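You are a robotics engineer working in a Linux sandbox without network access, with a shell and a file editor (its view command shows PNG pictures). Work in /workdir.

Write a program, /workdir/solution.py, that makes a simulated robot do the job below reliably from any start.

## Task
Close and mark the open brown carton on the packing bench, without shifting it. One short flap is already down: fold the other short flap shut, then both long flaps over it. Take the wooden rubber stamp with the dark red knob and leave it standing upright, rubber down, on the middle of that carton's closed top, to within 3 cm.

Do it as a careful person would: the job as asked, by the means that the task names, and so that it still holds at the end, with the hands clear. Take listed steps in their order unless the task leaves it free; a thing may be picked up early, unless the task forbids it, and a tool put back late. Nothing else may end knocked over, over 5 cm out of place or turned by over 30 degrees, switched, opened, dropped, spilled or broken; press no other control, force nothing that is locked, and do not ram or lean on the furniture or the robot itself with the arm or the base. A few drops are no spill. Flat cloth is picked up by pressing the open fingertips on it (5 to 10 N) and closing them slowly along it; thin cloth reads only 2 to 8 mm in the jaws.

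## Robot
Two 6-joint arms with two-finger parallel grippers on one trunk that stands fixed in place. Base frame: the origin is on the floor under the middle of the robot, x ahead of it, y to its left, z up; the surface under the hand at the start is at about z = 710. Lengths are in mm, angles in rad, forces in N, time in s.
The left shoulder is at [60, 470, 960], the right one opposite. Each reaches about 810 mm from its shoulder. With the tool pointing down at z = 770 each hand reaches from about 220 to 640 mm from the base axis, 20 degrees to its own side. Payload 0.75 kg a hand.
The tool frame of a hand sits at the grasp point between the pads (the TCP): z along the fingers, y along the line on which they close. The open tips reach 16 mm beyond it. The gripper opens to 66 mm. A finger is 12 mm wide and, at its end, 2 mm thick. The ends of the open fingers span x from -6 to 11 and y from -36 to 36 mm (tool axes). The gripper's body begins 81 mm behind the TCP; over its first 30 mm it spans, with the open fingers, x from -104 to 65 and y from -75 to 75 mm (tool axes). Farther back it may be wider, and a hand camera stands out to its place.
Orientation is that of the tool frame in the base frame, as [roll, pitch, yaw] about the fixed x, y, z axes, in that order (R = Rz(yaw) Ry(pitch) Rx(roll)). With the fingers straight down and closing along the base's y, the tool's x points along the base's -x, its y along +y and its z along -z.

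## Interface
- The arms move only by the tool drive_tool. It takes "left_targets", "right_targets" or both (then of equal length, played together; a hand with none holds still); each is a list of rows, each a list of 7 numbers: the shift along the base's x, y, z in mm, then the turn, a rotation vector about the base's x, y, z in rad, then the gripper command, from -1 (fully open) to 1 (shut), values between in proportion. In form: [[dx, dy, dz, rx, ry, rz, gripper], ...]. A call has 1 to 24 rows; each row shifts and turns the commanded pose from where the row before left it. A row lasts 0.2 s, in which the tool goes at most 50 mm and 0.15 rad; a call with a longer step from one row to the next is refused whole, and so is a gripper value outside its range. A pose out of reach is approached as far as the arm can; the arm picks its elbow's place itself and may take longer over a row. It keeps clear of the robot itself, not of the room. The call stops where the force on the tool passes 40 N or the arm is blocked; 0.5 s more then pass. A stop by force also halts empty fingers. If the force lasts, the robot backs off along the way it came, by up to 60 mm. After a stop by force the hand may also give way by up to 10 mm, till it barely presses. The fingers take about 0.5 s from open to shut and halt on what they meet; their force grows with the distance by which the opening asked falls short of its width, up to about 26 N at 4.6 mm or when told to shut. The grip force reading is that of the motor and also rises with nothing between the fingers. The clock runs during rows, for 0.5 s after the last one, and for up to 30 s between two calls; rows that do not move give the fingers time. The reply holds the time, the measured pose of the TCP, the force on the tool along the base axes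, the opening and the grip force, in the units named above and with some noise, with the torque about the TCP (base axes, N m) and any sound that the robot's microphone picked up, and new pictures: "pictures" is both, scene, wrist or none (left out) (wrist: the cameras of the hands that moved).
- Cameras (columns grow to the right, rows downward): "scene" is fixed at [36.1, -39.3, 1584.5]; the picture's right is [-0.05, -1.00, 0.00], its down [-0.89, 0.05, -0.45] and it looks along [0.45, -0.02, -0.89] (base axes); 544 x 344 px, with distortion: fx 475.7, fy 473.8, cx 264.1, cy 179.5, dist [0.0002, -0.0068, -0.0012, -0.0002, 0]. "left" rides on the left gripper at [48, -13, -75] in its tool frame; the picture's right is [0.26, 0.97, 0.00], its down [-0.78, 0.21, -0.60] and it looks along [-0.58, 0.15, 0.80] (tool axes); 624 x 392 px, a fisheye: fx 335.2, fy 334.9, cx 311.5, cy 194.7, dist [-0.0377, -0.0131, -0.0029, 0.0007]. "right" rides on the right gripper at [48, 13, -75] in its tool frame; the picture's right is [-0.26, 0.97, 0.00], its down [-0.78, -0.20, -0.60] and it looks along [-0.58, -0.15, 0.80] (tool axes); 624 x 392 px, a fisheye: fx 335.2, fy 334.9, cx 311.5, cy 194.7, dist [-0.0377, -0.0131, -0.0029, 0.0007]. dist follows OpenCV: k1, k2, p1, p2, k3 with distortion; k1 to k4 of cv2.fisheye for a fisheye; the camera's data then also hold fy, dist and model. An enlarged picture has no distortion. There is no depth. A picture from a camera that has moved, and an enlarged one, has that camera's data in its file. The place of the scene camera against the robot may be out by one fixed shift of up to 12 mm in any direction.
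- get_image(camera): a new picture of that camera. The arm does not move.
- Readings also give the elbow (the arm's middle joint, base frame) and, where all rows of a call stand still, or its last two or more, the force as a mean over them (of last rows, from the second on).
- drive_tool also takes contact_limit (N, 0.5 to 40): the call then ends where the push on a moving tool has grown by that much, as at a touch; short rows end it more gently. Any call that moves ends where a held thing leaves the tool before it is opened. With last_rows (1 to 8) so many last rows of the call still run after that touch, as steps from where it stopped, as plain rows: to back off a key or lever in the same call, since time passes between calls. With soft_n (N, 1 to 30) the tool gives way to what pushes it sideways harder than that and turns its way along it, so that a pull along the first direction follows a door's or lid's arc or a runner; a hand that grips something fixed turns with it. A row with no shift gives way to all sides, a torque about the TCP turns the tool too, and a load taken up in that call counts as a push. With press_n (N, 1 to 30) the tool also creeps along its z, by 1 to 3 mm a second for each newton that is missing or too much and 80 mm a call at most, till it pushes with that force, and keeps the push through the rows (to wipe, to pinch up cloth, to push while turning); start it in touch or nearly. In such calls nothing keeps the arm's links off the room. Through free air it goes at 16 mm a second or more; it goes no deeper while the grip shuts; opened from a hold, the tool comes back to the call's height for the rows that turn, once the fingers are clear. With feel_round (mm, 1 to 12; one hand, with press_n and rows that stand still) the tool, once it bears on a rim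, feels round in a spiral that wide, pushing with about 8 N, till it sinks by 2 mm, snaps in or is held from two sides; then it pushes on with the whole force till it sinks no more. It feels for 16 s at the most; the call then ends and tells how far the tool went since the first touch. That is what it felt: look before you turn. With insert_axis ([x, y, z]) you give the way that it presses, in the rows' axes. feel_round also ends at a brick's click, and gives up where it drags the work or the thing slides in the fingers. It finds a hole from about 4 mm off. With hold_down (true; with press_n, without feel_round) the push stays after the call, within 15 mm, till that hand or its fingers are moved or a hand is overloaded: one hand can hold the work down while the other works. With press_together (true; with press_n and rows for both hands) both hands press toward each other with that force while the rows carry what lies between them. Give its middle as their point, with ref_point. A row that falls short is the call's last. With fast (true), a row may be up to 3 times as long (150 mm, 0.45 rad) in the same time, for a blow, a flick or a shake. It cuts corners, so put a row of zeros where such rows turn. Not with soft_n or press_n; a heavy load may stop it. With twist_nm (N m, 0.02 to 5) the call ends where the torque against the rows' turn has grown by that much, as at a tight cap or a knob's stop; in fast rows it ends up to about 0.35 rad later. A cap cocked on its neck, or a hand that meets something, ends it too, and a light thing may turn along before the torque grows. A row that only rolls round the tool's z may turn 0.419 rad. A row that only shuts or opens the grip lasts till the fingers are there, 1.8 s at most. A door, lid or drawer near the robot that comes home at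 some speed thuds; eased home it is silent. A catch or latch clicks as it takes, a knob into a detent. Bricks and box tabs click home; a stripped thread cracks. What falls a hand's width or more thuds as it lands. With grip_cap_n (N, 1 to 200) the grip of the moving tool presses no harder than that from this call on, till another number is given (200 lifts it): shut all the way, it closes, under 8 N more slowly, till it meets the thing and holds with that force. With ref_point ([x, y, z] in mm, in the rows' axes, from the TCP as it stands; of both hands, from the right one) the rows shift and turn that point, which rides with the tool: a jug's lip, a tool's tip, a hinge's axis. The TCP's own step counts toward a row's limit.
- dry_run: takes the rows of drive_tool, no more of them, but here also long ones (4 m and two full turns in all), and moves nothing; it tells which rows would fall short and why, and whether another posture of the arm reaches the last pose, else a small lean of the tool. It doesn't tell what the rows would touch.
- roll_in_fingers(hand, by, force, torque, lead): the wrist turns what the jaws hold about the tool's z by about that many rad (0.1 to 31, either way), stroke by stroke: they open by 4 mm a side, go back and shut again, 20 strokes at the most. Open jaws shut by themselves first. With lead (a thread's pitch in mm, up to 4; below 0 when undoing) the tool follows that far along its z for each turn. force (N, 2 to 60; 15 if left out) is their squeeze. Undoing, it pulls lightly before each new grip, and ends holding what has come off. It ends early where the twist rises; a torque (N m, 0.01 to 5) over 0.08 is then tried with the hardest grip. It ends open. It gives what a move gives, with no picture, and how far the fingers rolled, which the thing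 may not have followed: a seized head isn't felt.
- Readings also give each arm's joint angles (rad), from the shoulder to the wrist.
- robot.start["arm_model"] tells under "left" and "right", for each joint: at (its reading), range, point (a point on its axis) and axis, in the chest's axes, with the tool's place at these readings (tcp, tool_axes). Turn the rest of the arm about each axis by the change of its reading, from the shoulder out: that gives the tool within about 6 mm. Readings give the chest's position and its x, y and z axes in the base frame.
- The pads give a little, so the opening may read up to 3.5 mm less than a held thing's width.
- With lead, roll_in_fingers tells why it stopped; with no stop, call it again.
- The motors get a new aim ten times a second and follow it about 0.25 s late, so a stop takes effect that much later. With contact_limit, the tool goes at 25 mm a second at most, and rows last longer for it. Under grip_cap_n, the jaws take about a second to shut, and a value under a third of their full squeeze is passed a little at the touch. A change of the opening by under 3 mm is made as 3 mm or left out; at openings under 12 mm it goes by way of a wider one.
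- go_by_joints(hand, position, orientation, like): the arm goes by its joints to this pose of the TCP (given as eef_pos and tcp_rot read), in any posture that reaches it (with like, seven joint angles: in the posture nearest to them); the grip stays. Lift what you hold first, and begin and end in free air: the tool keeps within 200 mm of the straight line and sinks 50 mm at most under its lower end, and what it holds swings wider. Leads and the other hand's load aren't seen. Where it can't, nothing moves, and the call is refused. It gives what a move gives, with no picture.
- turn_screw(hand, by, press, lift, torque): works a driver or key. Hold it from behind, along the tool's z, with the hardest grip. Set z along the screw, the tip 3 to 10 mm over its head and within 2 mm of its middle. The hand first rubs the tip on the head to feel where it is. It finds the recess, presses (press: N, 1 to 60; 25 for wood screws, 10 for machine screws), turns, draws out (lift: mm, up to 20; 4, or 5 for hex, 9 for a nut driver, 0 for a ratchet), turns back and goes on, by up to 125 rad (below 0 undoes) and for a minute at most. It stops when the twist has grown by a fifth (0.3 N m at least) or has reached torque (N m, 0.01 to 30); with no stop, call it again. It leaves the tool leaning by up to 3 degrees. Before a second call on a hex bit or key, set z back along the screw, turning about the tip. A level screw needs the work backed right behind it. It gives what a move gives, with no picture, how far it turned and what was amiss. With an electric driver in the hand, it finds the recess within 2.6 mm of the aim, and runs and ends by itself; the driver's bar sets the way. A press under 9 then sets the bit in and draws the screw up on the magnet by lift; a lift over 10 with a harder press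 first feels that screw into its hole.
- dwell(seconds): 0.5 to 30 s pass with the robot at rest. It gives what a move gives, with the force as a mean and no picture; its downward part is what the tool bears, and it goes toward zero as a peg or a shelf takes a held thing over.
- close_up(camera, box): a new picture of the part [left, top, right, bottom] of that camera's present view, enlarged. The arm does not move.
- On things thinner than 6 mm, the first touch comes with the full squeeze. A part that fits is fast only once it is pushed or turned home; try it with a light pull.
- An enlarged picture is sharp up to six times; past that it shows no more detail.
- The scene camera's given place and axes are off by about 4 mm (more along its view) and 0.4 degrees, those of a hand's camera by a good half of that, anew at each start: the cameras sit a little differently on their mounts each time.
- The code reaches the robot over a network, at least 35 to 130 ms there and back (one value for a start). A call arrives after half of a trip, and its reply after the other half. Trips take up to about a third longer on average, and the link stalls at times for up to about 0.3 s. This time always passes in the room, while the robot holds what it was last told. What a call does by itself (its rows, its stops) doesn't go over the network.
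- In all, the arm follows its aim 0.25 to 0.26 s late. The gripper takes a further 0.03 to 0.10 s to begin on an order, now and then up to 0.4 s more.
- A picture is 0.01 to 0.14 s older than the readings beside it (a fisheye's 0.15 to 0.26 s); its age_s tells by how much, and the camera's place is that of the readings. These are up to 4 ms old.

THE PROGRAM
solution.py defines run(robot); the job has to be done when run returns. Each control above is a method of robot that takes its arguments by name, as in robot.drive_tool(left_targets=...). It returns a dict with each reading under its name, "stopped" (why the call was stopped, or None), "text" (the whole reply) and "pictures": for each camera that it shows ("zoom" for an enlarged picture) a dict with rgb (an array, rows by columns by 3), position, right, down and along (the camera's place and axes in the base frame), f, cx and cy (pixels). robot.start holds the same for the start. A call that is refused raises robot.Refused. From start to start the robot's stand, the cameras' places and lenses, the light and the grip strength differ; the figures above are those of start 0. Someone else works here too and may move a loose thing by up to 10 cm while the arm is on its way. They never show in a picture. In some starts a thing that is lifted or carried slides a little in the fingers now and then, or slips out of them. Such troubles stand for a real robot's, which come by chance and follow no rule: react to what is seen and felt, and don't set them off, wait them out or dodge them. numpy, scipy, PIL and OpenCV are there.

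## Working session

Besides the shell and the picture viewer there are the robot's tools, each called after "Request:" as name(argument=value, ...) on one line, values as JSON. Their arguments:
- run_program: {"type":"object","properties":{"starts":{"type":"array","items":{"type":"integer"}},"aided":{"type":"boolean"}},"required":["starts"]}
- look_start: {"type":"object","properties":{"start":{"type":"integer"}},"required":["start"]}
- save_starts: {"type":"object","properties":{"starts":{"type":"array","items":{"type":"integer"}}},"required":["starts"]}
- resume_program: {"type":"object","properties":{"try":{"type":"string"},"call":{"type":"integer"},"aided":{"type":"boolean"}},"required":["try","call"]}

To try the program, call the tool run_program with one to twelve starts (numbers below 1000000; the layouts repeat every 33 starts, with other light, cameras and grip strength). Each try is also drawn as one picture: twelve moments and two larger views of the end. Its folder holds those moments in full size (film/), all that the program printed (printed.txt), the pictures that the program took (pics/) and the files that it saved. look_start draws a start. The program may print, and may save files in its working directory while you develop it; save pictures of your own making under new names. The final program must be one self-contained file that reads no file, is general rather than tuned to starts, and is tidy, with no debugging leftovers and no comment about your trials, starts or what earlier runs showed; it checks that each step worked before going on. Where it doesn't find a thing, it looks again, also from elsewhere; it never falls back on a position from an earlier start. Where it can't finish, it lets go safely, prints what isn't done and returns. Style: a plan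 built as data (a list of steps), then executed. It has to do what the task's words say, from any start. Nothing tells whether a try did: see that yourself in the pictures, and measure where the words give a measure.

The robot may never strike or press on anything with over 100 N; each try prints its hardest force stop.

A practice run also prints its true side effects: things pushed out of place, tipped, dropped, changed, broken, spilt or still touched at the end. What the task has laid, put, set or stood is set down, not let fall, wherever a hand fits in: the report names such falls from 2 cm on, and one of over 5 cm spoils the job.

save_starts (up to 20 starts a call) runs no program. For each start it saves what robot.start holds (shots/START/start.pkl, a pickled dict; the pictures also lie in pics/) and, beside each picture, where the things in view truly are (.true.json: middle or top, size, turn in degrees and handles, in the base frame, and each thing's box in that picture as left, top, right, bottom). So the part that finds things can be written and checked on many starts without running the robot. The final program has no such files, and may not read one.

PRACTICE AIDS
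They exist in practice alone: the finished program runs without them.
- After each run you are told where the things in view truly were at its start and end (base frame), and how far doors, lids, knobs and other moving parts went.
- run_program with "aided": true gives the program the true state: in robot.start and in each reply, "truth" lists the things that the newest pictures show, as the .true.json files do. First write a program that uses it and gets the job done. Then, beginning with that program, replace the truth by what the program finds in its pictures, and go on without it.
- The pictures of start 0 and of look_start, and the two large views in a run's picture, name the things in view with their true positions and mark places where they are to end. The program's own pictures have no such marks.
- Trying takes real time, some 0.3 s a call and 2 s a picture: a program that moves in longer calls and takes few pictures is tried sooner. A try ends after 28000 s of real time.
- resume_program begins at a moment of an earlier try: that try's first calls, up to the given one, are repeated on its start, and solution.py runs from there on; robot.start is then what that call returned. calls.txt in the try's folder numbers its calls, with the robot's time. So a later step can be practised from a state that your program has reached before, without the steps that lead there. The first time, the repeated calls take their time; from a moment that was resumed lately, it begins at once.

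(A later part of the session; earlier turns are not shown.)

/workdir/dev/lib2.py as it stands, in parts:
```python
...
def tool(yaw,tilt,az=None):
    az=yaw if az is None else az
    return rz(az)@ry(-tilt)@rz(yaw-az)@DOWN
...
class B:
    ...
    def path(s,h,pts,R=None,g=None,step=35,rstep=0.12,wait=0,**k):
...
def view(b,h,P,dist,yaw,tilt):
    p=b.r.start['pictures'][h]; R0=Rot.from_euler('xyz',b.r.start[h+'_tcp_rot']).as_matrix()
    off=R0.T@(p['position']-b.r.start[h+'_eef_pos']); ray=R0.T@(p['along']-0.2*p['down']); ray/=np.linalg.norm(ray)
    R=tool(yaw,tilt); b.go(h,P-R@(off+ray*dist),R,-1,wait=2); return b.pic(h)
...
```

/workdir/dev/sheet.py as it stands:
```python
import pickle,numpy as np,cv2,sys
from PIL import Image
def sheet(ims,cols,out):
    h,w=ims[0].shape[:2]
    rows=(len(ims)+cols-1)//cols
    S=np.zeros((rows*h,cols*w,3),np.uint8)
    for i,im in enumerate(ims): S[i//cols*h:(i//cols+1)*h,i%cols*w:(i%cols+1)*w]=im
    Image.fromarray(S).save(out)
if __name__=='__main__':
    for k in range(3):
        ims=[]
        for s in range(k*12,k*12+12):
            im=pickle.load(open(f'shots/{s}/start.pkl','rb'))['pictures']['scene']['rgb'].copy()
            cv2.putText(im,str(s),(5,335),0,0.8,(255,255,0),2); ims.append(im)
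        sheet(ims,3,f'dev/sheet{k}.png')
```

View /workdir/dev/v.png

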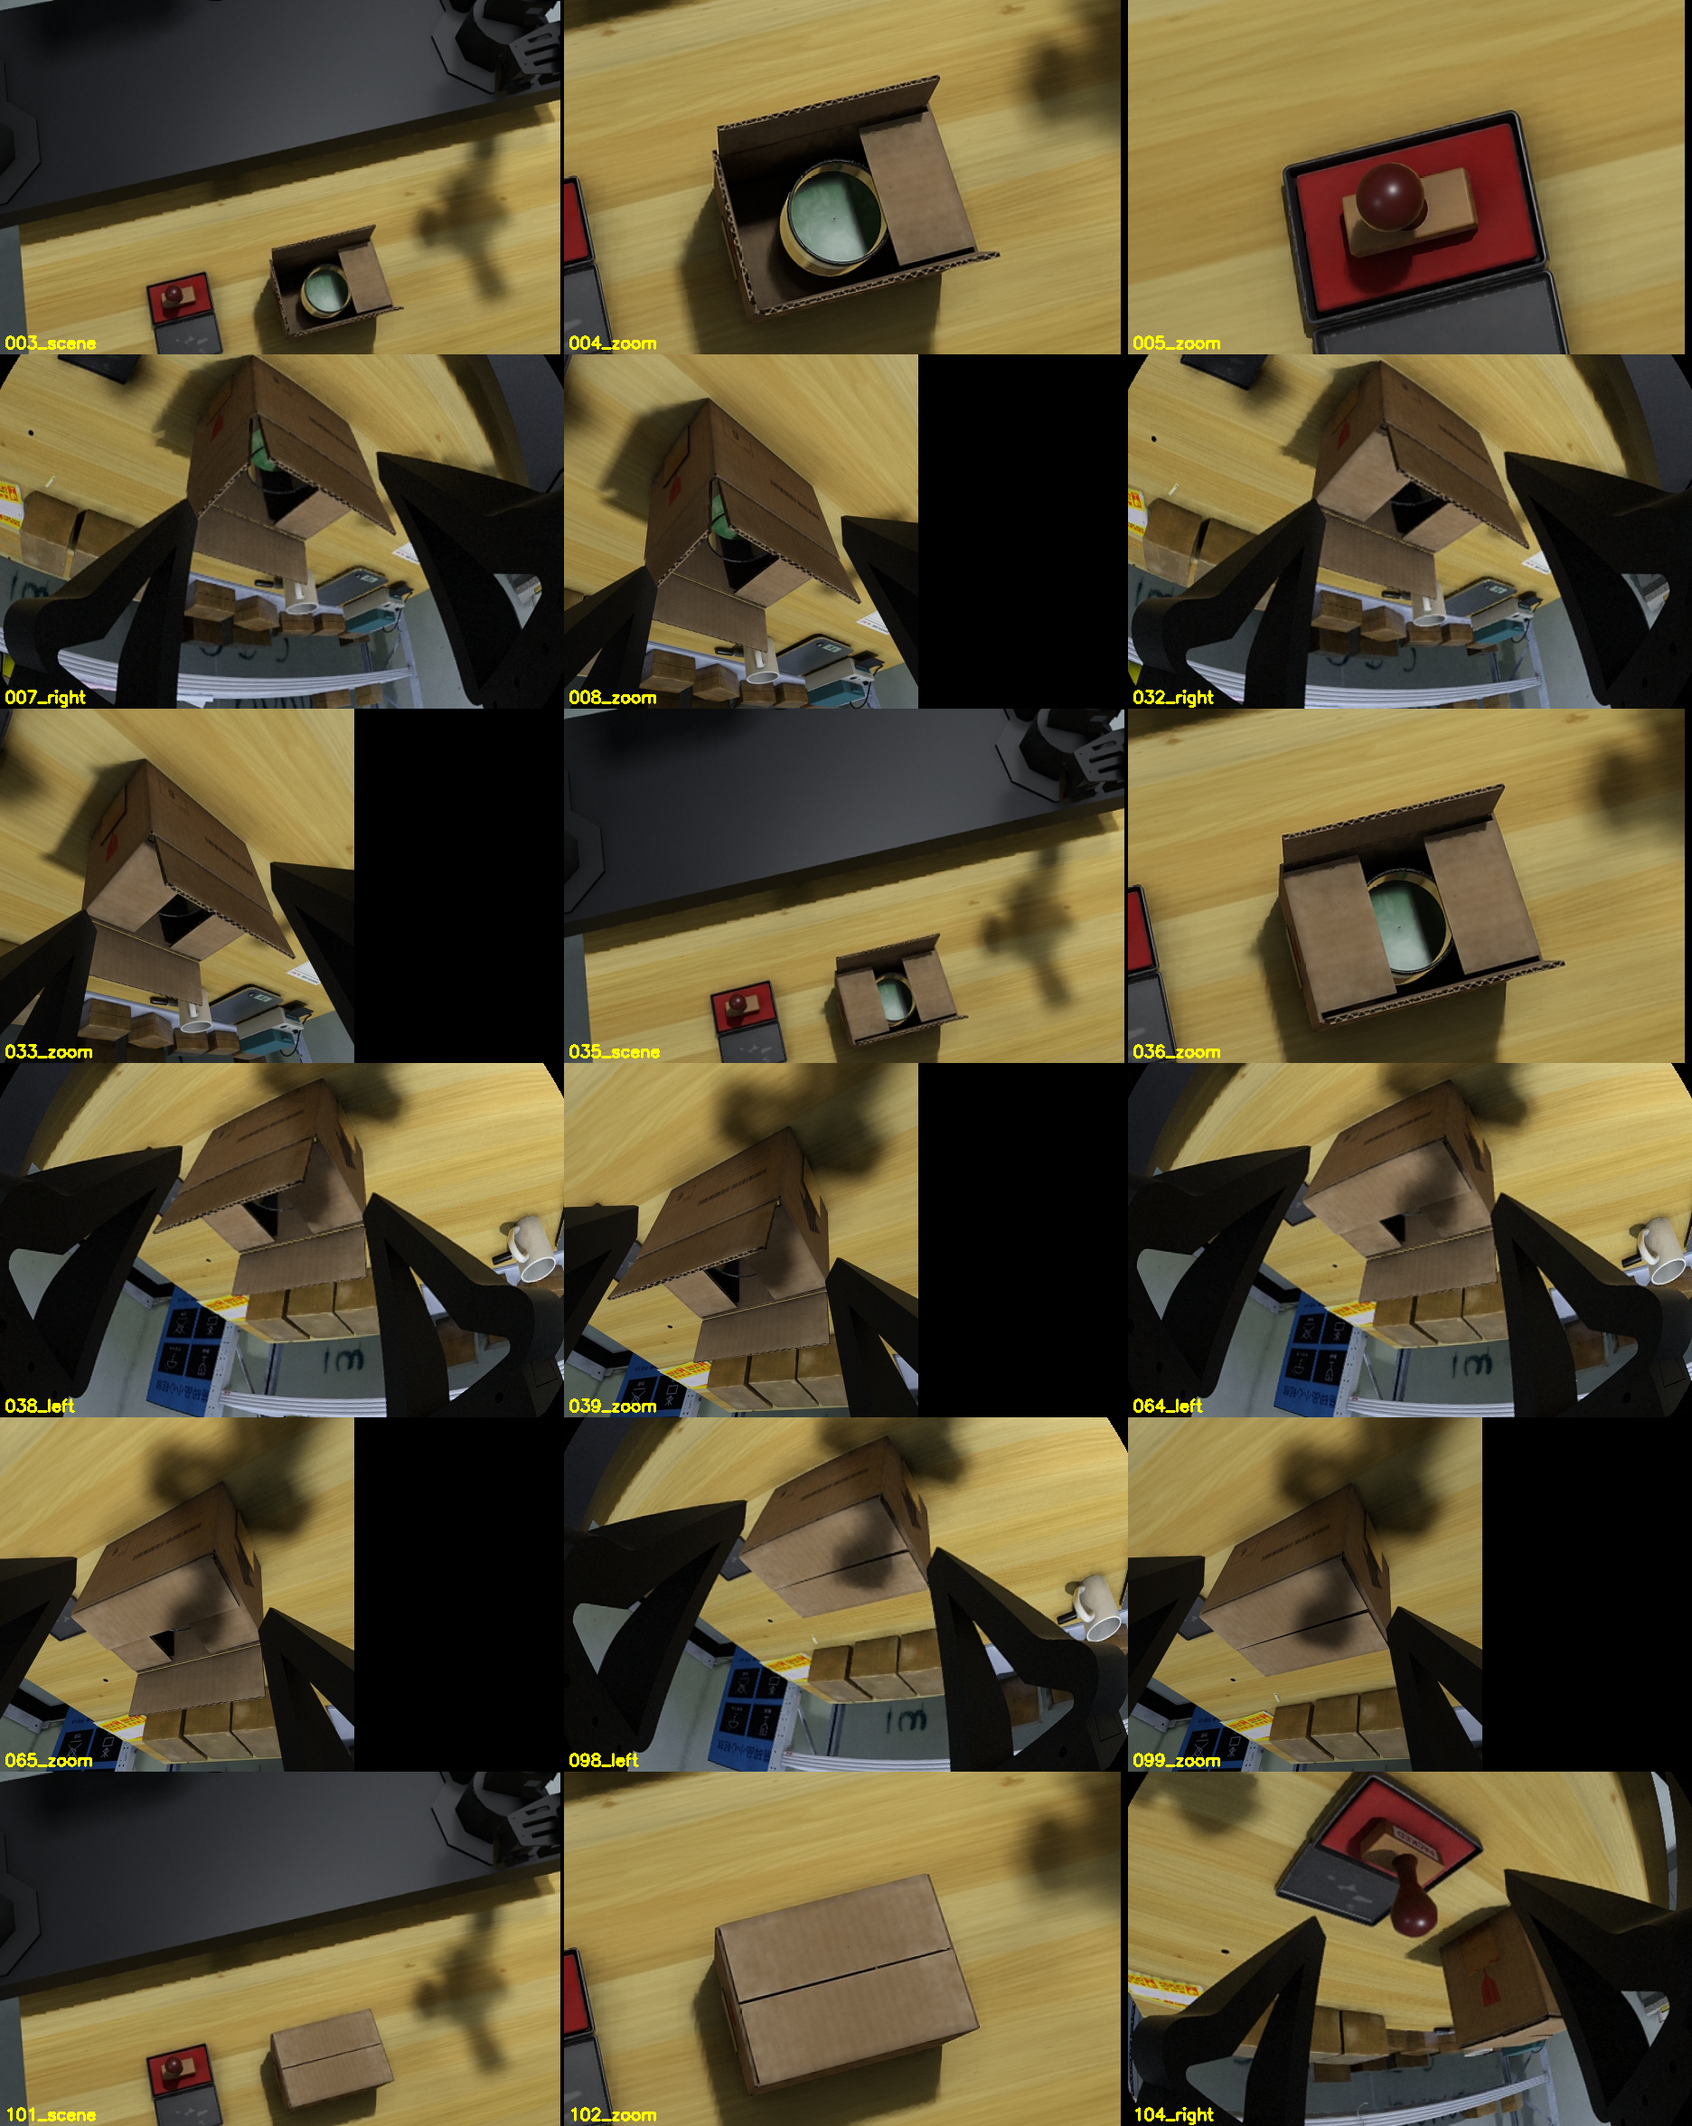

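```bash
cd /workdir; python3 - <<'E'
import pickle,numpy as np
np.set_printoptions(precision=2,suppress=True,linewidth=200)
for s in (4,7,8):
    am,mv=pickle.load(open(f'runs/007_start{s}/moves.pkl','rb'))
    i0=max(i for i,m in enumerate(mv) if m[0]=='left')
    print(s)
    for h,cmd,n,step,r in mv[i0+1:i0+15:1][:11]:
        print(' ',cmd[0].round(),n,np.array(r[h+'_joint angles']),r[h+'_opening'],r['time'])
E
```

```text
4
  [ 313. -215.  819.] 12 [ 0.66  0.14  0.    2.52  2.12  0.27 -2.42] 65.5 95.5
  [ 349. -171.  819.] 4 [ 0.7   0.25  0.    2.32  1.89  0.22 -2.14] 65.5 97.2
  [ 364. -148.  784.] 4 [ 0.72  0.41  0.    2.23  2.17  0.23 -2.41] 65.5 98.7
  [ 367. -142.  778.] 3 [ 0.73  0.45  0.    2.2   2.21  0.23 -2.44] 65.5 100.0
  [ 367. -142.  778.] 4 [ 0.74  0.45  0.    2.2   2.25  0.23 -2.48] 22.6 101.8
  [ 367. -142.  814.] 3 [ 0.74  0.37  0.    2.2   1.79  0.19 -2.  ] 22.6 103.1
  [ 367. -142.  851.] 3 [ 0.73  0.27  0.    2.19  1.18  0.19 -1.38] 22.6 104.4
  [ 367. -142.  887.] 3 [ 0.73  0.18  0.    2.15  0.76  0.28 -0.95] 22.6 105.6
  [ 367. -142.  923.] 3 [ 0.73  0.1   0.    2.11  0.54  0.38 -0.72] 22.6 106.9
  [380. -81. 925.] 4 [ 0.82  0.21  0.    1.9   0.35  0.4  -0.46] 22.6 108.3
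  [394. -21. 926.] 4 [ 0.9   0.37  0.    1.66  0.19  0.47 -0.26] 22.6 109.8
7
  [ 312. -214.  819.] 12 [ 0.67  0.13  0.    2.53  2.15  0.26 -2.44] 65.9 95.7
  [ 349. -171.  819.] 4 [ 0.7   0.24  0.    2.33  1.9   0.22 -2.15] 65.9 97.4
  [ 364. -148.  784.] 3 [ 0.72  0.41  0.    2.24  2.2   0.23 -2.44] 65.9 98.6
  [ 368. -141.  778.] 3 [ 0.74  0.45  0.    2.2   2.24  0.23 -2.47] 65.9 99.8
  [ 368. -141.  778.] 4 [ 0.74  0.45  0.    2.2   2.22  0.24 -2.45] 23.8 102.0
  [ 368. -141.  814.] 3 [ 0.74  0.37  0.    2.2   1.72  0.19 -1.93] 23.8 103.4
  [ 368. -141.  851.] 3 [ 0.74  0.27  0.    2.18  1.13  0.2  -1.33] 23.8 104.7
  [ 368. -141.  887.] 3 [ 0.74  0.18  0.    2.15  0.73  0.28 -0.93] 23.8 105.9
  [ 368. -141.  923.] 3 [ 0.74  0.1   0.    2.1   0.53  0.38 -0.71] 23.8 107.1
  [381. -80. 925.] 4 [ 0.83  0.22  0.    1.9   0.33  0.4  -0.45] 23.8 108.5
  [394. -20. 926.] 4 [ 0.9   0.37  0.    1.65  0.19  0.48 -0.25] 23.8 109.9
8
  [ 317. -251.  835.] 11 [ 0.6   0.03  0.    2.45  0.66  0.29 -0.97] 65.9 91.3
  [ 353. -214.  824.] 4 [ 0.63  0.19  0.    2.29  0.6   0.29 -0.89] 65.9 92.9
  [ 364. -198.  784.] 4 [ 0.65  0.35  0.    2.23  0.85  0.2  -1.13] 65.9 94.3
  [ 367. -194.  779.] 3 [ 0.66  0.37  0.    2.21  0.87  0.2  -1.14] 65.9 95.5
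  [ 367. -194.  779.] 4 [ 0.66  0.37  0.    2.2   0.85  0.2  -1.12] 24.6 97.3
  [ 367. -194.  816.] 3 [ 0.66  0.3   0.    2.2   0.55  0.28 -0.81] 24.5 98.5
  [ 367. -194.  852.] 3 [ 0.66  0.21  0.    2.17  0.4   0.39 -0.65] 24.5 99.6
  [ 367. -194.  888.] 3 [ 0.66  0.13  0.    2.13  0.31  0.5  -0.55] 24.5 100.8
  [ 367. -194.  925.] 3 [ 0.66  0.06  0.    2.08  0.25  0.62 -0.48] 24.5 102.0
  [ 380. -133.  926.] 4 [ 0.76  0.17  0.    1.88  0.17  0.66 -0.31] 24.5 103.4
  [393. -72. 927.] 4 [ 0.84  0.33  0.    1.64  0.1   0.73 -0.18] 24.5 104.8
```

```bash
cd /workdir; cat > dev/data.py <<'E'
import pickle,glob,numpy as np,cv2,sys
sys.path.insert(0,'/workdir/dev')
from sheet import sheet
from PIL import Image
np.set_printoptions(precision=1,suppress=True,linewidth=200)
def load(run):
    L=pickle.load(open(f'/workdir/runs/{run}/log.pkl','rb')); out=[]; prev=None
    for e in L:
        for k,p in e['pics'].items():
            cam=k
            if k=='zoom': cam=prev
            else: prev=k
            out.append(dict(cam=cam,zoom=k=='zoom',pic=p,tag=e['tag'],truth=e['truth'],read=e['read']))
    return out
STARTS=[3,4,5,6,7,8,9,10,11,17,20,30]
def fit_to(im,w=416,h=262):
    s=min(w/im.shape[1],h/im.shape[0]); im=cv2.resize(im,None,fx=s,fy=s,interpolation=cv2.INTER_AREA)
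    c=np.zeros((h,w,3),'u1'); c[:im.shape[0],:im.shape[1]]=im[:h,:w]; return c
E
cat > dev/t1.py <<'E'
from data import *
ims=[]
for s in STARTS:
    D=load(f'007_start{s}'); row=[]
    for cam,tag in (('scene','open'),('right','open'),('left','short'),('right','stamp')):
        p=[d for d in D if d['cam']==cam and d['tag']==tag and not d['zoom']][0]['pic']
        im=cv2.GaussianBlur(p['rgb'].astype('f4'),(0,0),1.0)
        R,G,B=np.moveaxis(im,2,0)
        m=(G>1.25*B)&(R>0.95*G)&(R<1.45*G)&(G>50)
        m&=G>np.percentile(G[m],50)
        ref=np.median(im[m],0); row.append(ref.round())
        n=im*np.array([200,175,95])/ref
        R,G,B=np.moveaxis(n,2,0)
        hue=(G-B)/np.maximum(R-B,3); sat=(R-B)/(R+5)
        v=cv2.applyColorMap(np.clip(hue*255,0,255).astype('u1'),cv2.COLORMAP_TURBO)[...,::-1].copy()
        v[sat<0.15]=100
        if s in (3,4,7,17,30): ims.append(fit_to(v))
    print(s,*row)
sheet(ims,4,'v.png')
E
cd dev; python3 t1.py
```

```text
3 [182. 173. 110.] [207. 197. 118.] [166. 161.  96.] [202. 193. 119.]
4 [180. 165.  96.] [157. 142.  79.] [166. 147.  82.] [163. 150.  86.]
5 [172. 150.  85.] [166. 157.  93.] [169. 148.  80.] [155. 147.  89.]
6 [184. 163.  90.] [164. 146.  81.] [177. 161.  91.] [169. 151.  85.]
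7 [192. 157.  82.] [144. 120.  60.] [174. 152.  81.] [173. 145.  76.]
8 [173. 154.  90.] [158. 139.  78.] [190. 168.  97.] [165. 146.  84.]
9 [183. 166. 105.] [175. 161.  94.] [162. 141.  81.] [187. 172. 103.]
10 [167. 148.  86.] [164. 150.  87.] [253. 214. 121.] [161. 148.  90.]
11 [168. 150.  82.] [162. 145.  78.] [184. 169.  93.] [169. 153.  85.]
17 [117. 104.  57.] [180. 151.  80.] [169. 150.  81.] [176. 149.  81.]
20 [150. 141.  84.] [193. 183. 109.] [169. 153.  90.] [209. 198. 123.]
30 [164. 151.  88.] [194. 173.  99.] [180. 167.  96.] [190. 170.  98.]
```

View /workdir/dev/v.png

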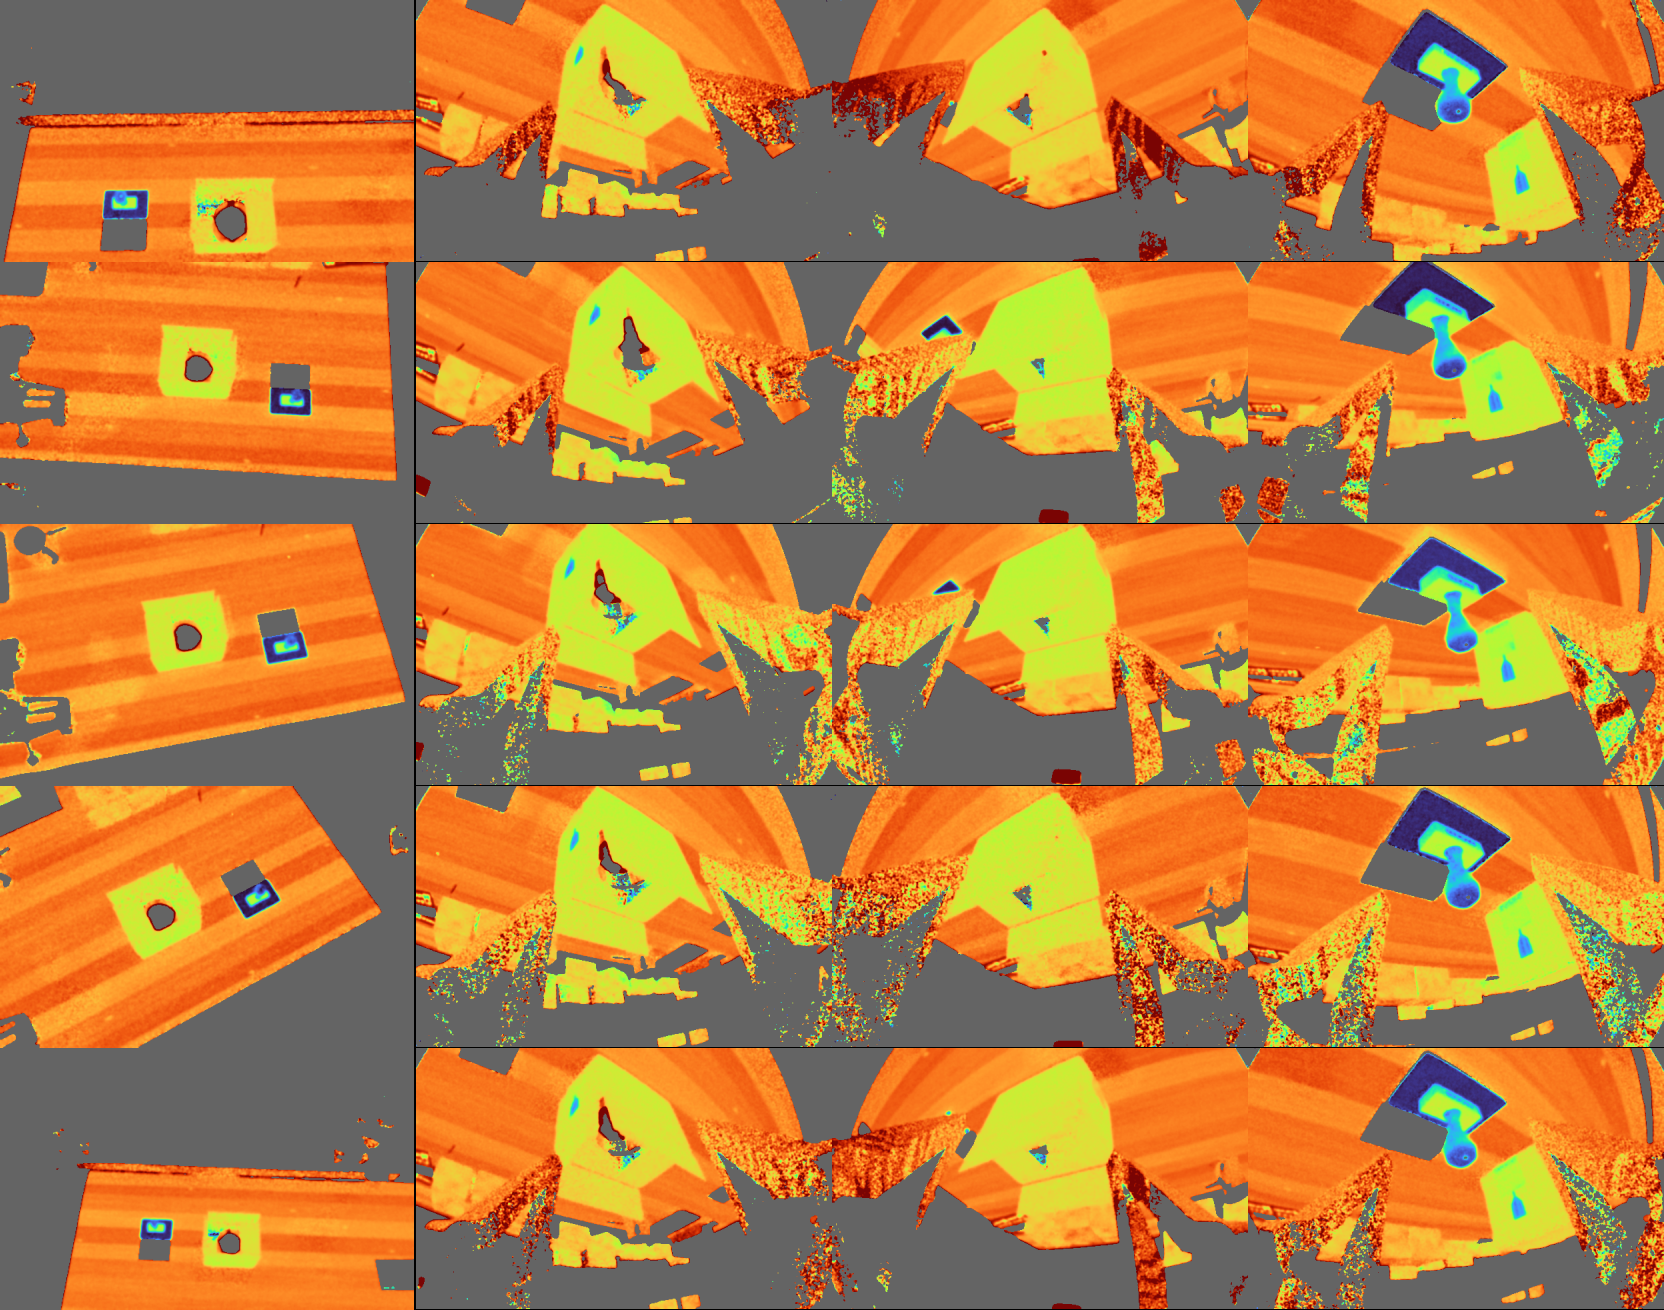

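```bash
cd /workdir/dev; cat > see.py <<'E'
from collections import namedtuple

import cv2
import numpy as np
from scipy.spatial.transform import Rotation

UP = np.array([0.0, 0.0, 1.0])
BENCH_Z = 710.0

# The carton in its own frame: origin under its middle, y along its length.
CARTON_HALF = np.array([59.0, 84.0, 63.5])
CARD_HALF = 2.0
Flap = namedtuple("Flap", "hinge outward length width")
FLAPS = {
    "right": Flap(np.array([0.0, -82.0, 127.0]), np.array([0.0, -1.0, 0.0]), 58.0, 108.0),
    "left": Flap(np.array([0.0, 82.0, 127.0]), np.array([0.0, 1.0, 0.0]), 58.0, 108.0),
    "front": Flap(np.array([-57.0, 0.0, 132.0]), np.array([-1.0, 0.0, 0.0]), 56.0, 166.0),
    "back": Flap(np.array([57.0, 0.0, 132.0]), np.array([1.0, 0.0, 0.0]), 56.0, 166.0),
}
STANDING, SHUT = 5.0, -90.0

# The stamp in its own frame: origin in the middle of the knob, z up its handle.
KNOB_HEIGHT = 61.0
BLOCK_HALF = np.array([14.5, 28.0, 10.0])
HANDLE = [(0.0, 14.0), (-4.0, 13.0), (-8.0, 11.5), (-12.0, 10.0), (-16.0, 8.5), (-20.0, 7.3), (-24.0, 6.5), (-28.0, 6.2), (-32.0, 6.4), (-36.0, 7.0)]

# Cross-sections of a finger along the tool's z: (z, x from, x to, y from, y to), y counted from its pad.
FINGER = [(19, -7, 7, 0, 3), (-15, -17, 18, 0, 15), (-45, -28, 30, 2, 27), (-72, -22, 22, 4, 27)]

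NONE, CARD, WOOD, KNOB = range(4)


# ---------------------------------------------------------------- geometry

def unit(v):
    return v / np.linalg.norm(v, axis=-1, keepdims=True)


def turn(axis, degrees):
    return Rotation.from_rotvec(np.radians(degrees) * unit(np.asarray(axis, float))).as_matrix()


def angle_between(a, b):
    return float(np.degrees(np.arccos(np.clip(unit(a) @ unit(b), -1, 1))))


def ramp(x, low, high):
    return np.clip((x - low) / (high - low), 0, 1)


class Pose(namedtuple("Pose", "rot pos")):
    def apply(self, points):
        return points @ self.rot.T + self.pos

    def local(self, points):
        return (points - self.pos) @ self.rot


class Box(namedtuple("Box", "pose half colour")):
    def hit(self, origin, rays):
        """Distance along each ray to the box (inf: missed), and the face that it meets."""
        start, step = self.pose.local(origin), rays @ self.pose.rot + 1e-12
        near = (-np.sign(step) * self.half - start) / step
        far = (np.sign(step) * self.half - start) / step
        entry = near.max(1)
        return np.where((entry < far.min(1)) & (entry > 0), entry, np.inf), near.argmax(1)

    def outline(self, origin, spacing):
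        """Points on the edges, with the edges' directions."""
        points, tangents = [], []
        for axis in range(3):
            count = int(2 * self.half[axis] / spacing)
            for signs in ((1, 1), (1, -1), (-1, 1), (-1, -1)):
                edge = np.tile(np.insert(np.array(signs, float), axis, 0), (count, 1))
                edge[:, axis] = (np.arange(count) + 0.5) / max(count, 1) * 2 - 1
                points.append(self.pose.apply(edge * self.half))
                tangents.append(np.tile(self.pose.rot[:, axis], (count, 1)))
        return np.vstack(points), np.vstack(tangents)

    def distance(self, points):
        outside = np.abs(self.pose.local(points)) - self.half
        return np.linalg.norm(np.maximum(outside, 0), axis=-1) + np.minimum(outside.max(-1), 0)


class Ball(namedtuple("Ball", "centre radius colour")):
    def hit(self, origin, rays):
        offset = self.centre - origin
        along = rays @ offset
        gap = self.radius ** 2 - offset @ offset + along ** 2
        return np.where(gap > 0, along - np.sqrt(np.abs(gap)), np.inf), np.zeros(len(rays), int)

    def outline(self, origin, spacing):
        distance = np.linalg.norm(self.centre - origin)
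        sight = (self.centre - origin) / distance
        side = unit(np.cross(sight, [0.36, 0.48, 0.8]))
        count = int(2 * np.pi * self.radius / spacing)
        angles = np.arange(count)[:, None] * 2 * np.pi / count
        radial = np.cos(angles) * side + np.sin(angles) * np.cross(sight, side)
        sine = min(self.radius / distance, 0.99)
        return self.centre + self.radius * (radial * np.sqrt(1 - sine ** 2) - sight * sine), np.cross(sight, radial)


def flap_direction(flap, degrees):
    return np.sin(np.radians(degrees)) * flap.outward + np.cos(np.radians(degrees)) * UP


def carton_shape(angles):
    """The body and then the flaps, in the order of FLAPS."""
    shape = [Box(Pose(np.eye(3), CARTON_HALF[2] * UP), CARTON_HALF, CARD)]
    for name, flap in FLAPS.items():
        along, direction = np.cross(UP, flap.outward), flap_direction(flap, angles[name])
        pose = Pose(np.column_stack([along, direction, np.cross(along, direction)]), flap.hinge + direction * flap.length / 2)
        shape.append(Box(pose, np.array([flap.width / 2, flap.length / 2, CARD_HALF]), CARD))
    return shape


def stamp_shape():
    block = Box(Pose(np.eye(3), (BLOCK_HALF[2] - KNOB_HEIGHT) * UP), BLOCK_HALF, WOOD)
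    return [block] + [Ball(height * UP, radius, KNOB) for height, radius in HANDLE]


def first_hit(shape, origin, rays):
    """For each ray: distance, a label for the surface met (-1: none), and its colour."""
    distances, faces = map(np.array, zip(*[part.hit(origin, rays) for part in shape]))
    nearest, each = distances.argmin(0), np.arange(len(rays))
    distance = distances[nearest, each]
    colour = np.where(np.isfinite(distance), np.array([part.colour for part in shape])[nearest], NONE)
    label = np.where(colour == NONE, -1, np.where(colour == KNOB, -2, 3 * nearest + faces[nearest, each]))
    return distance, label, colour


def finger_sections(opening, side):
    """Corner points of one finger's cross-sections in the tool frame, from the tip to the root."""
    table = np.array(FINGER, float)
    depths = np.linspace(table[0, 0], table[-1, 0], 14)
    rows = np.column_stack([np.interp(-depths, -table[:, 0], column) for column in table.T])
    return np.array([[[x, side * (opening / 2 + y), z] for x in (x0, x1) for y in (y0, y1)] for z, x0, x1, y0, y1 in rows])


# ---------------------------------------------------------------- pictures

def bench_colour(rgb):
    """The lit bench top's colour in a picture, by which that camera's colour cast is taken out."""
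    pixels = cv2.GaussianBlur(rgb.astype(np.float32), (0, 0), 1.0).reshape(-1, 3)
    red, green, blue = pixels.T
    wood = (green > 1.2 * blue) & (red > 0.9 * green) & (red < 1.45 * green) & (green > 30) & (red < 248)
    if wood.sum() < 500:
        return np.array([200.0, 175.0, 95.0])
    return np.median(pixels[wood & (green >= np.median(green[wood]))], axis=0)


class View:
    """A picture with its camera model and a map for each colour that the shapes have."""

    def __init__(self, picture, bench, tool=None, opening=0.0):
        self.picture, self.tool = picture, tool
        axes = np.column_stack([picture[key] for key in ("right", "down", "along")])
        self.camera = Pose(Rotation.from_matrix(axes).as_matrix(), np.array(picture["position"], float))
        self.focal = np.array([picture["f"], picture.get("fy", picture["f"])])
        self.centre = np.array([picture["cx"], picture["cy"]])
        self.size = np.array(picture["rgb"].shape[1::-1])
        self.known = np.ones(picture["rgb"].shape[:2], np.uint8)
        if tool is not None:
            for side in (-1, 1):
                corners = np.clip(self.project(tool.apply(finger_sections(opening, side))), -4000, 4000)
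                for near, far in zip(corners, corners[1:]):
                    cv2.fillConvexPoly(self.known, cv2.convexHull(np.vstack([near, far]).astype(np.int32)), 0)
            self.known = cv2.erode(self.known, np.ones((13, 13), np.uint8))
        rgb = cv2.GaussianBlur(picture["rgb"].astype(np.float32), (0, 0), 0.8)
        red, green, blue = np.moveaxis(rgb * (np.array([200, 175, 95]) * bench[1] / 175 / bench).astype(np.float32), 2, 0)
        hue = (green - blue) / np.maximum(red - blue, 3)
        warm = ramp((red - blue) / (red + 8), 0.12, 0.24)
        brown = warm * ramp(hue, 0.33, 0.43) * ramp(hue, 0.71, 0.63)
        ink = ramp(hue, 0.13, 0.05) * ramp(green / (red + 1), 0.42, 0.3)
        knob = warm * ramp(hue, 0.45, 0.35) * ramp(green / (red + 1), 0.85, 0.7) * (1 - 0.8 * ink)
        self.colours = np.dstack([np.zeros_like(hue), brown, brown, knob]).astype(np.float32)
        self.tones = np.dstack([np.log(red + 15), np.log(green + 15), np.log(blue + 15), 2 * warm * np.clip(hue, 0, 1)])
        self.blurred = {}

    def project(self, points):
        x, y, z = np.moveaxis(self.camera.local(points), -1, 0)
        radius = np.hypot(x, y) + 1e-9
        k = self.picture.get("dist")
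        if self.picture.get("model") == "fisheye":
            t = np.minimum(np.arctan2(radius, z), 1.5)
            spread = t * np.polyval([k[3], k[2], k[1], k[0], 1], t * t)
        else:
            spread = np.minimum(radius / np.maximum(z, 1e-3), 1.5)
            if k is not None:
                spread = spread * np.polyval([k[4], k[1], k[0], 1], spread * spread)
        return np.stack([x, y], -1) * (spread / radius)[..., None] * self.focal + self.centre

    def ray(self, pixel):
        """Direction in the base frame that a pixel looks along."""
        target = (np.asarray(pixel, float) - self.centre) / self.focal
        guess = target.copy()
        for _ in range(30):
            guess += target - (self.project(self.camera.apply(np.append(guess, 1.0))) - self.centre) / self.focal
        return self.camera.rot @ unit(np.append(guess, 1.0))

    def on_plane(self, pixel, height):
        ray = self.ray(pixel)
        return self.camera.pos + ray * (height - self.camera.pos[2]) / min(ray[2], -1e-3)

    def shows(self, pixels, margin=3):
        inside = np.all((pixels >= margin) & (pixels < self.size - margin), axis=-1)
        column, row = np.moveaxis(np.clip(pixels, 0, self.size - 1).astype(int), -1, 0)
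        return inside & (self.known[row, column] > 0)

    def sample(self, pixels, blur):
        """Colour maps and tones at the pixels (an array of rows by columns by 2), blurred."""
        if blur not in self.blurred:
            self.blurred[blur] = [cv2.GaussianBlur(image, (0, 0), blur) for image in (self.colours, self.tones)]
        pixels = pixels.astype(np.float32)
        return [cv2.remap(image, pixels, None, cv2.INTER_LINEAR, borderMode=cv2.BORDER_REPLICATE) for image in self.blurred[blur]]


class Outline:
    """The edges of a shape that a view should show at a pose, and how well it shows them at poses near that one."""

    def __init__(self, view, shape, pose, parts=None, spacing=7.0):
        self.view = view
        origin = pose.local(view.camera.pos)
        millimetre = np.linalg.norm(origin) / view.focal[0]
        edges = [part.outline(origin, max(spacing * millimetre, 1.5)) for part in (parts or shape)]
        points, tangents = np.vstack([edge[0] for edge in edges]), np.vstack([edge[1] for edge in edges])
        across = np.cross(unit(points - origin), tangents)
        across /= np.linalg.norm(across, axis=1, keepdims=True) + 1e-9
        distance = first_hit(shape, origin, unit(points - origin))[0]
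        _, label_a, colour_a = first_hit(shape, origin, unit(points + 0.25 * across - origin))
        _, label_b, colour_b = first_hit(shape, origin, unit(points - 0.25 * across - origin))
        pixels = view.project(pose.apply(points))
        visible = (distance > np.linalg.norm(points - origin, axis=1) - 1.0) & (label_a != label_b)
        keep = visible & view.shows(pixels)
        self.share = keep.sum() / max(visible.sum(), 1)
        self.points = points[keep]
        self.normals = unit(view.project(pose.apply(points + 0.25 * across))[keep] - pixels[keep] + 1e-9)
        self.sides = (np.eye(4)[colour_a[keep]] - np.eye(4)[colour_b[keep]]).astype(np.float32)
        self.coloured = self.sides.any(1)

    def evidence(self, points, reach):
        """Colour contrast (-1 to 1) and edge strength (0 to 1) for each row of placed outline points."""
        pixels = self.view.project(points)
        colour_a, tone_a = self.view.sample(pixels + reach * self.normals, 0.5 * reach)
        colour_b, tone_b = self.view.sample(pixels - reach * self.normals, 0.5 * reach)
        contrast = np.clip(np.einsum("ijk,jk->ij", colour_a - colour_b, self.sides), -1, 1)
        step = np.sqrt(np.einsum("ijk,ijk->ij", tone_a - tone_b, tone_a - tone_b))
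        return contrast, step / (step + 0.6)

    def score(self, points, reach):
        contrast, edge = self.evidence(points, reach)
        return (contrast + edge).mean(1)


Fit = namedtuple("Fit", "pose slant score match share")


def fit(view, shape, pose, shift, spin, slant=0.0, reaches=(8, 4, 2, 1.2), trials=240, prior_slant=np.zeros(3)):
    """Refine a shape's pose in a view.

    shift (mm) and spin (degrees, about the base axes) tell how far the pose may be out. slant (degrees) tells how far
    the hand that carries the camera may be turned from its reading; the result holds that turn as a rotation vector.
    """
    pivot = view.tool.pos if view.tool is not None else view.camera.pos
    sigma = np.concatenate([np.ones(3) * shift, np.radians(np.ones(3) * spin), np.radians(np.ones(3) * slant)])
    free = sigma > 0
    rng = np.random.default_rng(0)

    def placed(steps):
        full = np.zeros((len(steps), 9))
        full[:, free] = steps * sigma[free]
        rot = Rotation.from_rotvec(full[:, 3:6]).as_matrix() @ pose.rot
        pos, lean = pose.pos + full[:, :3], prior_slant + full[:, 6:]
        leaning = Rotation.from_rotvec(lean).as_matrix()
        return rot, pos, lean, leaning @ rot, np.einsum("nij,nj->ni", leaning, pos - pivot) + pivot

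    mean, spread = np.zeros(free.sum()), np.eye(free.sum())
    for reach in reaches:
        seen_rot, seen_pos = placed(mean[None])[3:]
        outline = Outline(view, shape, Pose(seen_rot[0], seen_pos[0]))
        if len(outline.points) < 12:
            return Fit(pose, prior_slant, 0.0, 0.0, 0.0)
        for _ in range(5):
            steps = rng.multivariate_normal(mean, spread, trials)
            seen_rot, seen_pos = placed(steps)[3:]
            points = outline.points @ seen_rot.transpose(0, 2, 1) + seen_pos[:, None]
            scores = outline.score(points, reach) - 0.002 * (steps ** 2).sum(1)
            best = steps[np.argsort(-scores)[:trials // 10]]
            spread = 0.8 * (best - mean).T @ (best - mean) / len(best) + 0.2 * spread
            mean = best.mean(0)
        spread = 2.0 * spread
    rot, pos, lean, seen_rot, seen_pos = (value[0] for value in placed(mean[None]))
    outline = Outline(view, shape, Pose(seen_rot, seen_pos))
    if outline.coloured.sum() < 6:
        return Fit(pose, prior_slant, 0.0, 0.0, 0.0)
    contrast, edge = (value[0] for value in outline.evidence(Pose(seen_rot, seen_pos).apply(outline.points)[None], max(reaches[-1], 2)))
    return Fit(Pose(rot, pos), lean, float((contrast + edge).mean()), float(contrast[outline.coloured].mean()), outline.share)


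def as_seen(view, found):
    """The pose at which a fitted shape appears in the view, the hand's slant included."""
    pivot = view.tool.pos if view.tool is not None else view.camera.pos
    leaning = Rotation.from_rotvec(found.slant).as_matrix()
    return Pose(leaning @ found.pose.rot, leaning @ (found.pose.pos - pivot) + pivot)
E
cat >> data.py <<'E'
import importlib,os
S=importlib.import_module(os.environ.get('MOD','see'))
from scipy.spatial.transform import Rotation
def views(run):
    D=load(run); bench={}
    for d in D:
        if d['cam'] not in bench: bench[d['cam']]=S.bench_colour(d['pic']['rgb'])
        d['bench']=bench[d['cam']]
    return D
def mkview(d):
    if d['cam']=='scene': return S.View(d['pic'],d['bench'])
    h=d['cam']; r=d['read']
    return S.View(d['pic'],d['bench'],S.Pose(Rotation.from_euler('xyz',r[h+'_tcp_rot']).as_matrix(),np.array(r[h+'_eef_pos'])),r[h+'_opening'])
def true_carton(d):
    t=d['truth']; c=t['packing carton']
    return S.Pose(S.turn(S.UP,c['yaw']+90),np.array([c['centre'][0],c['centre'][1],710.])),{n:t[f'packing carton {n} flap']['now'] for n in S.FLAPS}
def true_stamp(d):
    c=d['truth']['rubber stamp']
    return S.Pose(S.turn(S.UP,c['yaw']+90),np.array(c['centre'])+(S.KNOB_HEIGHT-37.5)*S.UP)
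def overlay(v,shape,pose,k=2,crop=True,pad=25):
    im=v.picture['rgb'].copy(); im=(255*(im/255.)**0.7).astype('u1'); im[v.known==0,2]=120
    im=cv2.resize(im,None,fx=k,fy=k,interpolation=cv2.INTER_CUBIC)
    o=S.Outline(v,shape,pose,spacing=5); px=(v.project(pose.apply(o.points))+0.5)*k-0.5
    for p,c in zip(px,o.coloured): cv2.circle(im,(int(p[0]*16),int(p[1]*16)),14,(0,255,255) if c else (0,255,0),-1,cv2.LINE_AA,4)
    if crop and len(px):
        a=np.maximum(px.min(0)-pad*k,0).astype(int); b=(px.max(0)+pad*k).astype(int); im=im[a[1]:b[1],a[0]:b[0]]
    return im
E
cat > t2.py <<'E'
from data import *
import time
ims=[]
for s in STARTS[:6]:
    for d in views(f'007_start{s}'):
        if d['tag'] not in('open','short','front','shut'): continue
        if d['zoom']!=(d['cam']=='scene') or len(ims)<0: continue
        if d['cam']=='scene' and d['pic']['f']*1>2000: continue
        v=mkview(d); P,A=true_carton(d); sh=S.carton_shape(A); t=time.time()
        if d['cam']=='scene': f=S.fit(v,sh,P,[12,12,12],[0,0,3],0,reaches=(12,6,3,1.5))
        else: f=S.fit(v,sh,P,10,0,3.5)
        print(s,d['cam'],d['tag'],'dpos',f.pose.pos-P.pos,'slant',np.degrees(f.slant),'yaw %.1f'%np.degrees(Rotation.from_matrix(f.pose.rot).as_rotvec()[2]),'%.2f %.2f %.2f'%f[2:],'%.1fs'%(time.time()-t))
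        if s==8 and len(ims)<6: ims.append(fit_to(overlay(v,sh,S.as_seen(v,f),3),620,560))
sheet(ims,3,'v.png')
E
python3 t2.py
```

```text
3 scene open dpos [ 3.6  5.5 -8.3] slant [0. 0. 0.] yaw -0.5 0.70 0.67 1.00 0.3s
3 scene open dpos [0. 0. 0.] slant [0. 0. 0.] yaw 0.0 0.00 0.00 0.00 0.0s
3 right open dpos [-1.3  5.2 -4.1] slant [ 0.9 -0.2 -0.3] yaw 0.0 0.65 0.61 0.84 0.2s
3 right short dpos [ 0.   1.9 -5.4] slant [ 1.7 -0.1 -0.3] yaw 0.0 0.67 0.60 0.82 0.2s
3 scene short dpos [ 4.7  4.9 -5.2] slant [0. 0. 0.] yaw -0.2 0.70 0.71 1.00 0.2s
3 left short dpos [-8.9 -7.6  5. ] slant [-4.5  0.9  1.3] yaw 0.0 0.59 0.46 0.83 0.2s
3 left front dpos [-2.4 -7.   6.2] slant [-4.8  2.4  1.4] yaw 0.0 0.58 0.52 0.83 0.2s
3 left shut dpos [ -2.5 -11.8   5.7] slant [-3.7  2.2  1.2] yaw 0.0 0.65 0.80 0.87 0.2s
3 scene shut dpos [ 4.5  4.7 -1.4] slant [0. 0. 0.] yaw 0.3 0.86 0.79 1.00 0.3s
4 scene open dpos [12.9 -0.1 -2.9] slant [0. 0. 0.] yaw -0.3 0.68 0.72 1.00 0.2s
4 right open dpos [-8.3 10.6 -1.2] slant [3.4 0.4 0.3] yaw 0.0 0.62 0.56 0.83 0.2s
4 right short dpos [-9.2 10.7 -0.3] slant [3.3 0.3 0.1] yaw 0.0 0.67 0.55 0.80 0.2s
4 scene short dpos [12.1 -0.3 -1.6] slant [0. 0. 0.] yaw -0.3 0.72 0.76 1.00 0.2s
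4 left short dpos [ 5.5  1.5 -4.6] slant [ 3.3 -1.6 -1.8] yaw 0.0 0.67 0.52 0.85 0.2s
4 left front dpos [ 6.8  5.5 -5.4] slant [ 2.6 -1.2 -2.1] yaw 0.0 0.65 0.54 0.86 0.2s
4 left shut dpos [14.5  0.4 -2.8] slant [ 3.5  0.4 -1.9] yaw 0.0 0.70 0.79 0.90 0.2s
4 scene shut dpos [11.7 -0.8  1.5] slant [0. 0. 0.] yaw -0.2 0.83 0.87 1.00 0.2s
5 scene open dpos [ 12.2  -6.7 -20. ] slant [0. 0. 0.] yaw 0.1 0.70 0.75 1.00 0.2s
5 scene open dpos [0. 0. 0.] slant [0. 0. 0.] yaw 0.0 0.00 0.00 0.00 0.0s
5 right open dpos [ 0.5  3.9 -2.1] slant [ 1.2  1.5 -1.3] yaw 0.0 0.65 0.60 0.85 0.2s
5 right short dpos [ 1.   0.4 -3.6] slant [ 1.8  1.5 -1.2] yaw 0.0 0.70 0.64 0.84 0.2s
5 scene short dpos [ 11.5  -6.8 -17.8] slant [0. 0. 0.] yaw 0.1 0.72 0.76 1.00 0.2s
5 left short dpos [ 9.2 -4.8 -6.4] slant [-0.9  1.3 -0.2] yaw 0.0 0.67 0.56 0.87 0.2s
5 left front dpos [ 6.9 -5.5 -7.2] slant [-0.6  0.8 -0. ] yaw 0.0 0.65 0.56 0.86 0.2s
5 left shut dpos [ 13.6 -12.3  -3.8] slant [0.5 2.3 0.2] yaw 0.0 0.71 0.83 0.91 0.2s
5 scene shut dpos [ 11.6  -7.2 -15.4] slant [0. 0. 0.] yaw -0.1 0.80 0.83 1.00 0.2s
6 scene open dpos [ 2.5  7.9 -6.8] slant [0. 0. 0.] yaw 0.1 0.69 0.73 1.00 0.3s
6 right open dpos [-3.5  5.7  2.2] slant [ 2.1 -0.3 -4. ] yaw 0.0 0.70 0.63 0.89 0.2s
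6 right short dpos [-2.   2.5  1.6] slant [ 2.6 -0.3 -3.7] yaw 0.0 0.74 0.64 0.86 0.2s
6 scene short dpos [ 2.1  8.3 -4.5] slant [0. 0. 0.] yaw 0.2 0.71 0.74 1.00 0.2s
6 left short dpos [-2.7 -5.1  0.2] slant [-0.3 -1.2 -1.4] yaw 0.0 0.63 0.52 0.83 0.2s
6 left front dpos [ 5.  -6.2  3.1] slant [-0.1  0.5 -1.4] yaw 0.0 0.64 0.59 0.83 0.2s
6 left shut dpos [  5.  -10.1   2.3] slant [ 0.5  0.7 -1.2] yaw 0.0 0.69 0.82 0.86 0.1s
6 scene shut dpos [ 1.   7.6 -4.9] slant [0. 0. 0.] yaw 0.3 0.83 0.85 1.00 0.2s
7 scene open dpos [ 3.2 -5.8 -9.3] slant [0. 0. 0.] yaw -0.9 0.65 0.71 1.00 0.2s
7 scene open dpos [0. 0. 0.] slant [0. 0. 0.] yaw 0.0 0.00 0.00 0.00 0.0s
7 right open dpos [ 1.  -3.7 -4.7] slant [-2.5  0.4  0.7] yaw 0.0 0.66 0.59 0.86 0.2s
7 right short dpos [ 0.4 -3.2 -4.5] slant [-2.7  0.4  0.5] yaw 0.0 0.71 0.61 0.83 0.2s
7 scene short dpos [ 2.8 -5.7 -7.5] slant [0. 0. 0.] yaw -0.8 0.68 0.72 1.00 0.2s
7 left short dpos [ 5.5  2.3 -8.7] slant [ 2.8 -0.3  1.1] yaw 0.0 0.67 0.53 0.86 0.2s
7 left front dpos [ 7.   3.8 -8.7] slant [ 2.7 -0.1  1. ] yaw 0.0 0.63 0.52 0.85 0.2s
7 left shut dpos [13.8 -3.1 -5.5] slant [3.9 1.4 1.3] yaw 0.0 0.70 0.78 0.92 0.2s
7 scene shut dpos [ 2.4 -5.9 -6.5] slant [0. 0. 0.] yaw -0.5 0.84 0.84 1.00 0.2s
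8 scene open dpos [10.4 -5.8 -0.2] slant [0. 0. 0.] yaw -0.3 0.66 0.68 1.00 0.3s
8 scene open dpos [0. 0. 0.] slant [0. 0. 0.] yaw 0.0 0.00 0.00 0.00 0.0s
8 right open dpos [-1.6  3.8  0.5] slant [-0.3 -0.7 -0.1] yaw 0.0 0.67 0.60 0.84 0.2s
8 right short dpos [-1.6  4.6  0.6] slant [-0.3 -0.7 -0.3] yaw 0.0 0.72 0.62 0.82 0.2s
8 scene short dpos [10.6 -4.8 -1.3] slant [0. 0. 0.] yaw -0.3 0.72 0.66 1.00 0.2s
8 left short dpos [-3.8 -7.5 -0.5] slant [ 1.2 -3.7 -3.2] yaw 0.0 0.65 0.53 0.82 0.2s
8 left front dpos [-2.4 -4.9 -1.2] slant [ 0.6 -3.4 -3.5] yaw 0.0 0.64 0.55 0.83 0.2s
8 left shut dpos [  4.5 -10.1   1.1] slant [ 1.7 -2.  -3.5] yaw 0.0 0.70 0.83 0.86 0.1s
8 scene shut dpos [10.5 -5.5 -1.4] slant [0. 0. 0.] yaw 0.2 0.73 0.73 1.00 0.2s
```

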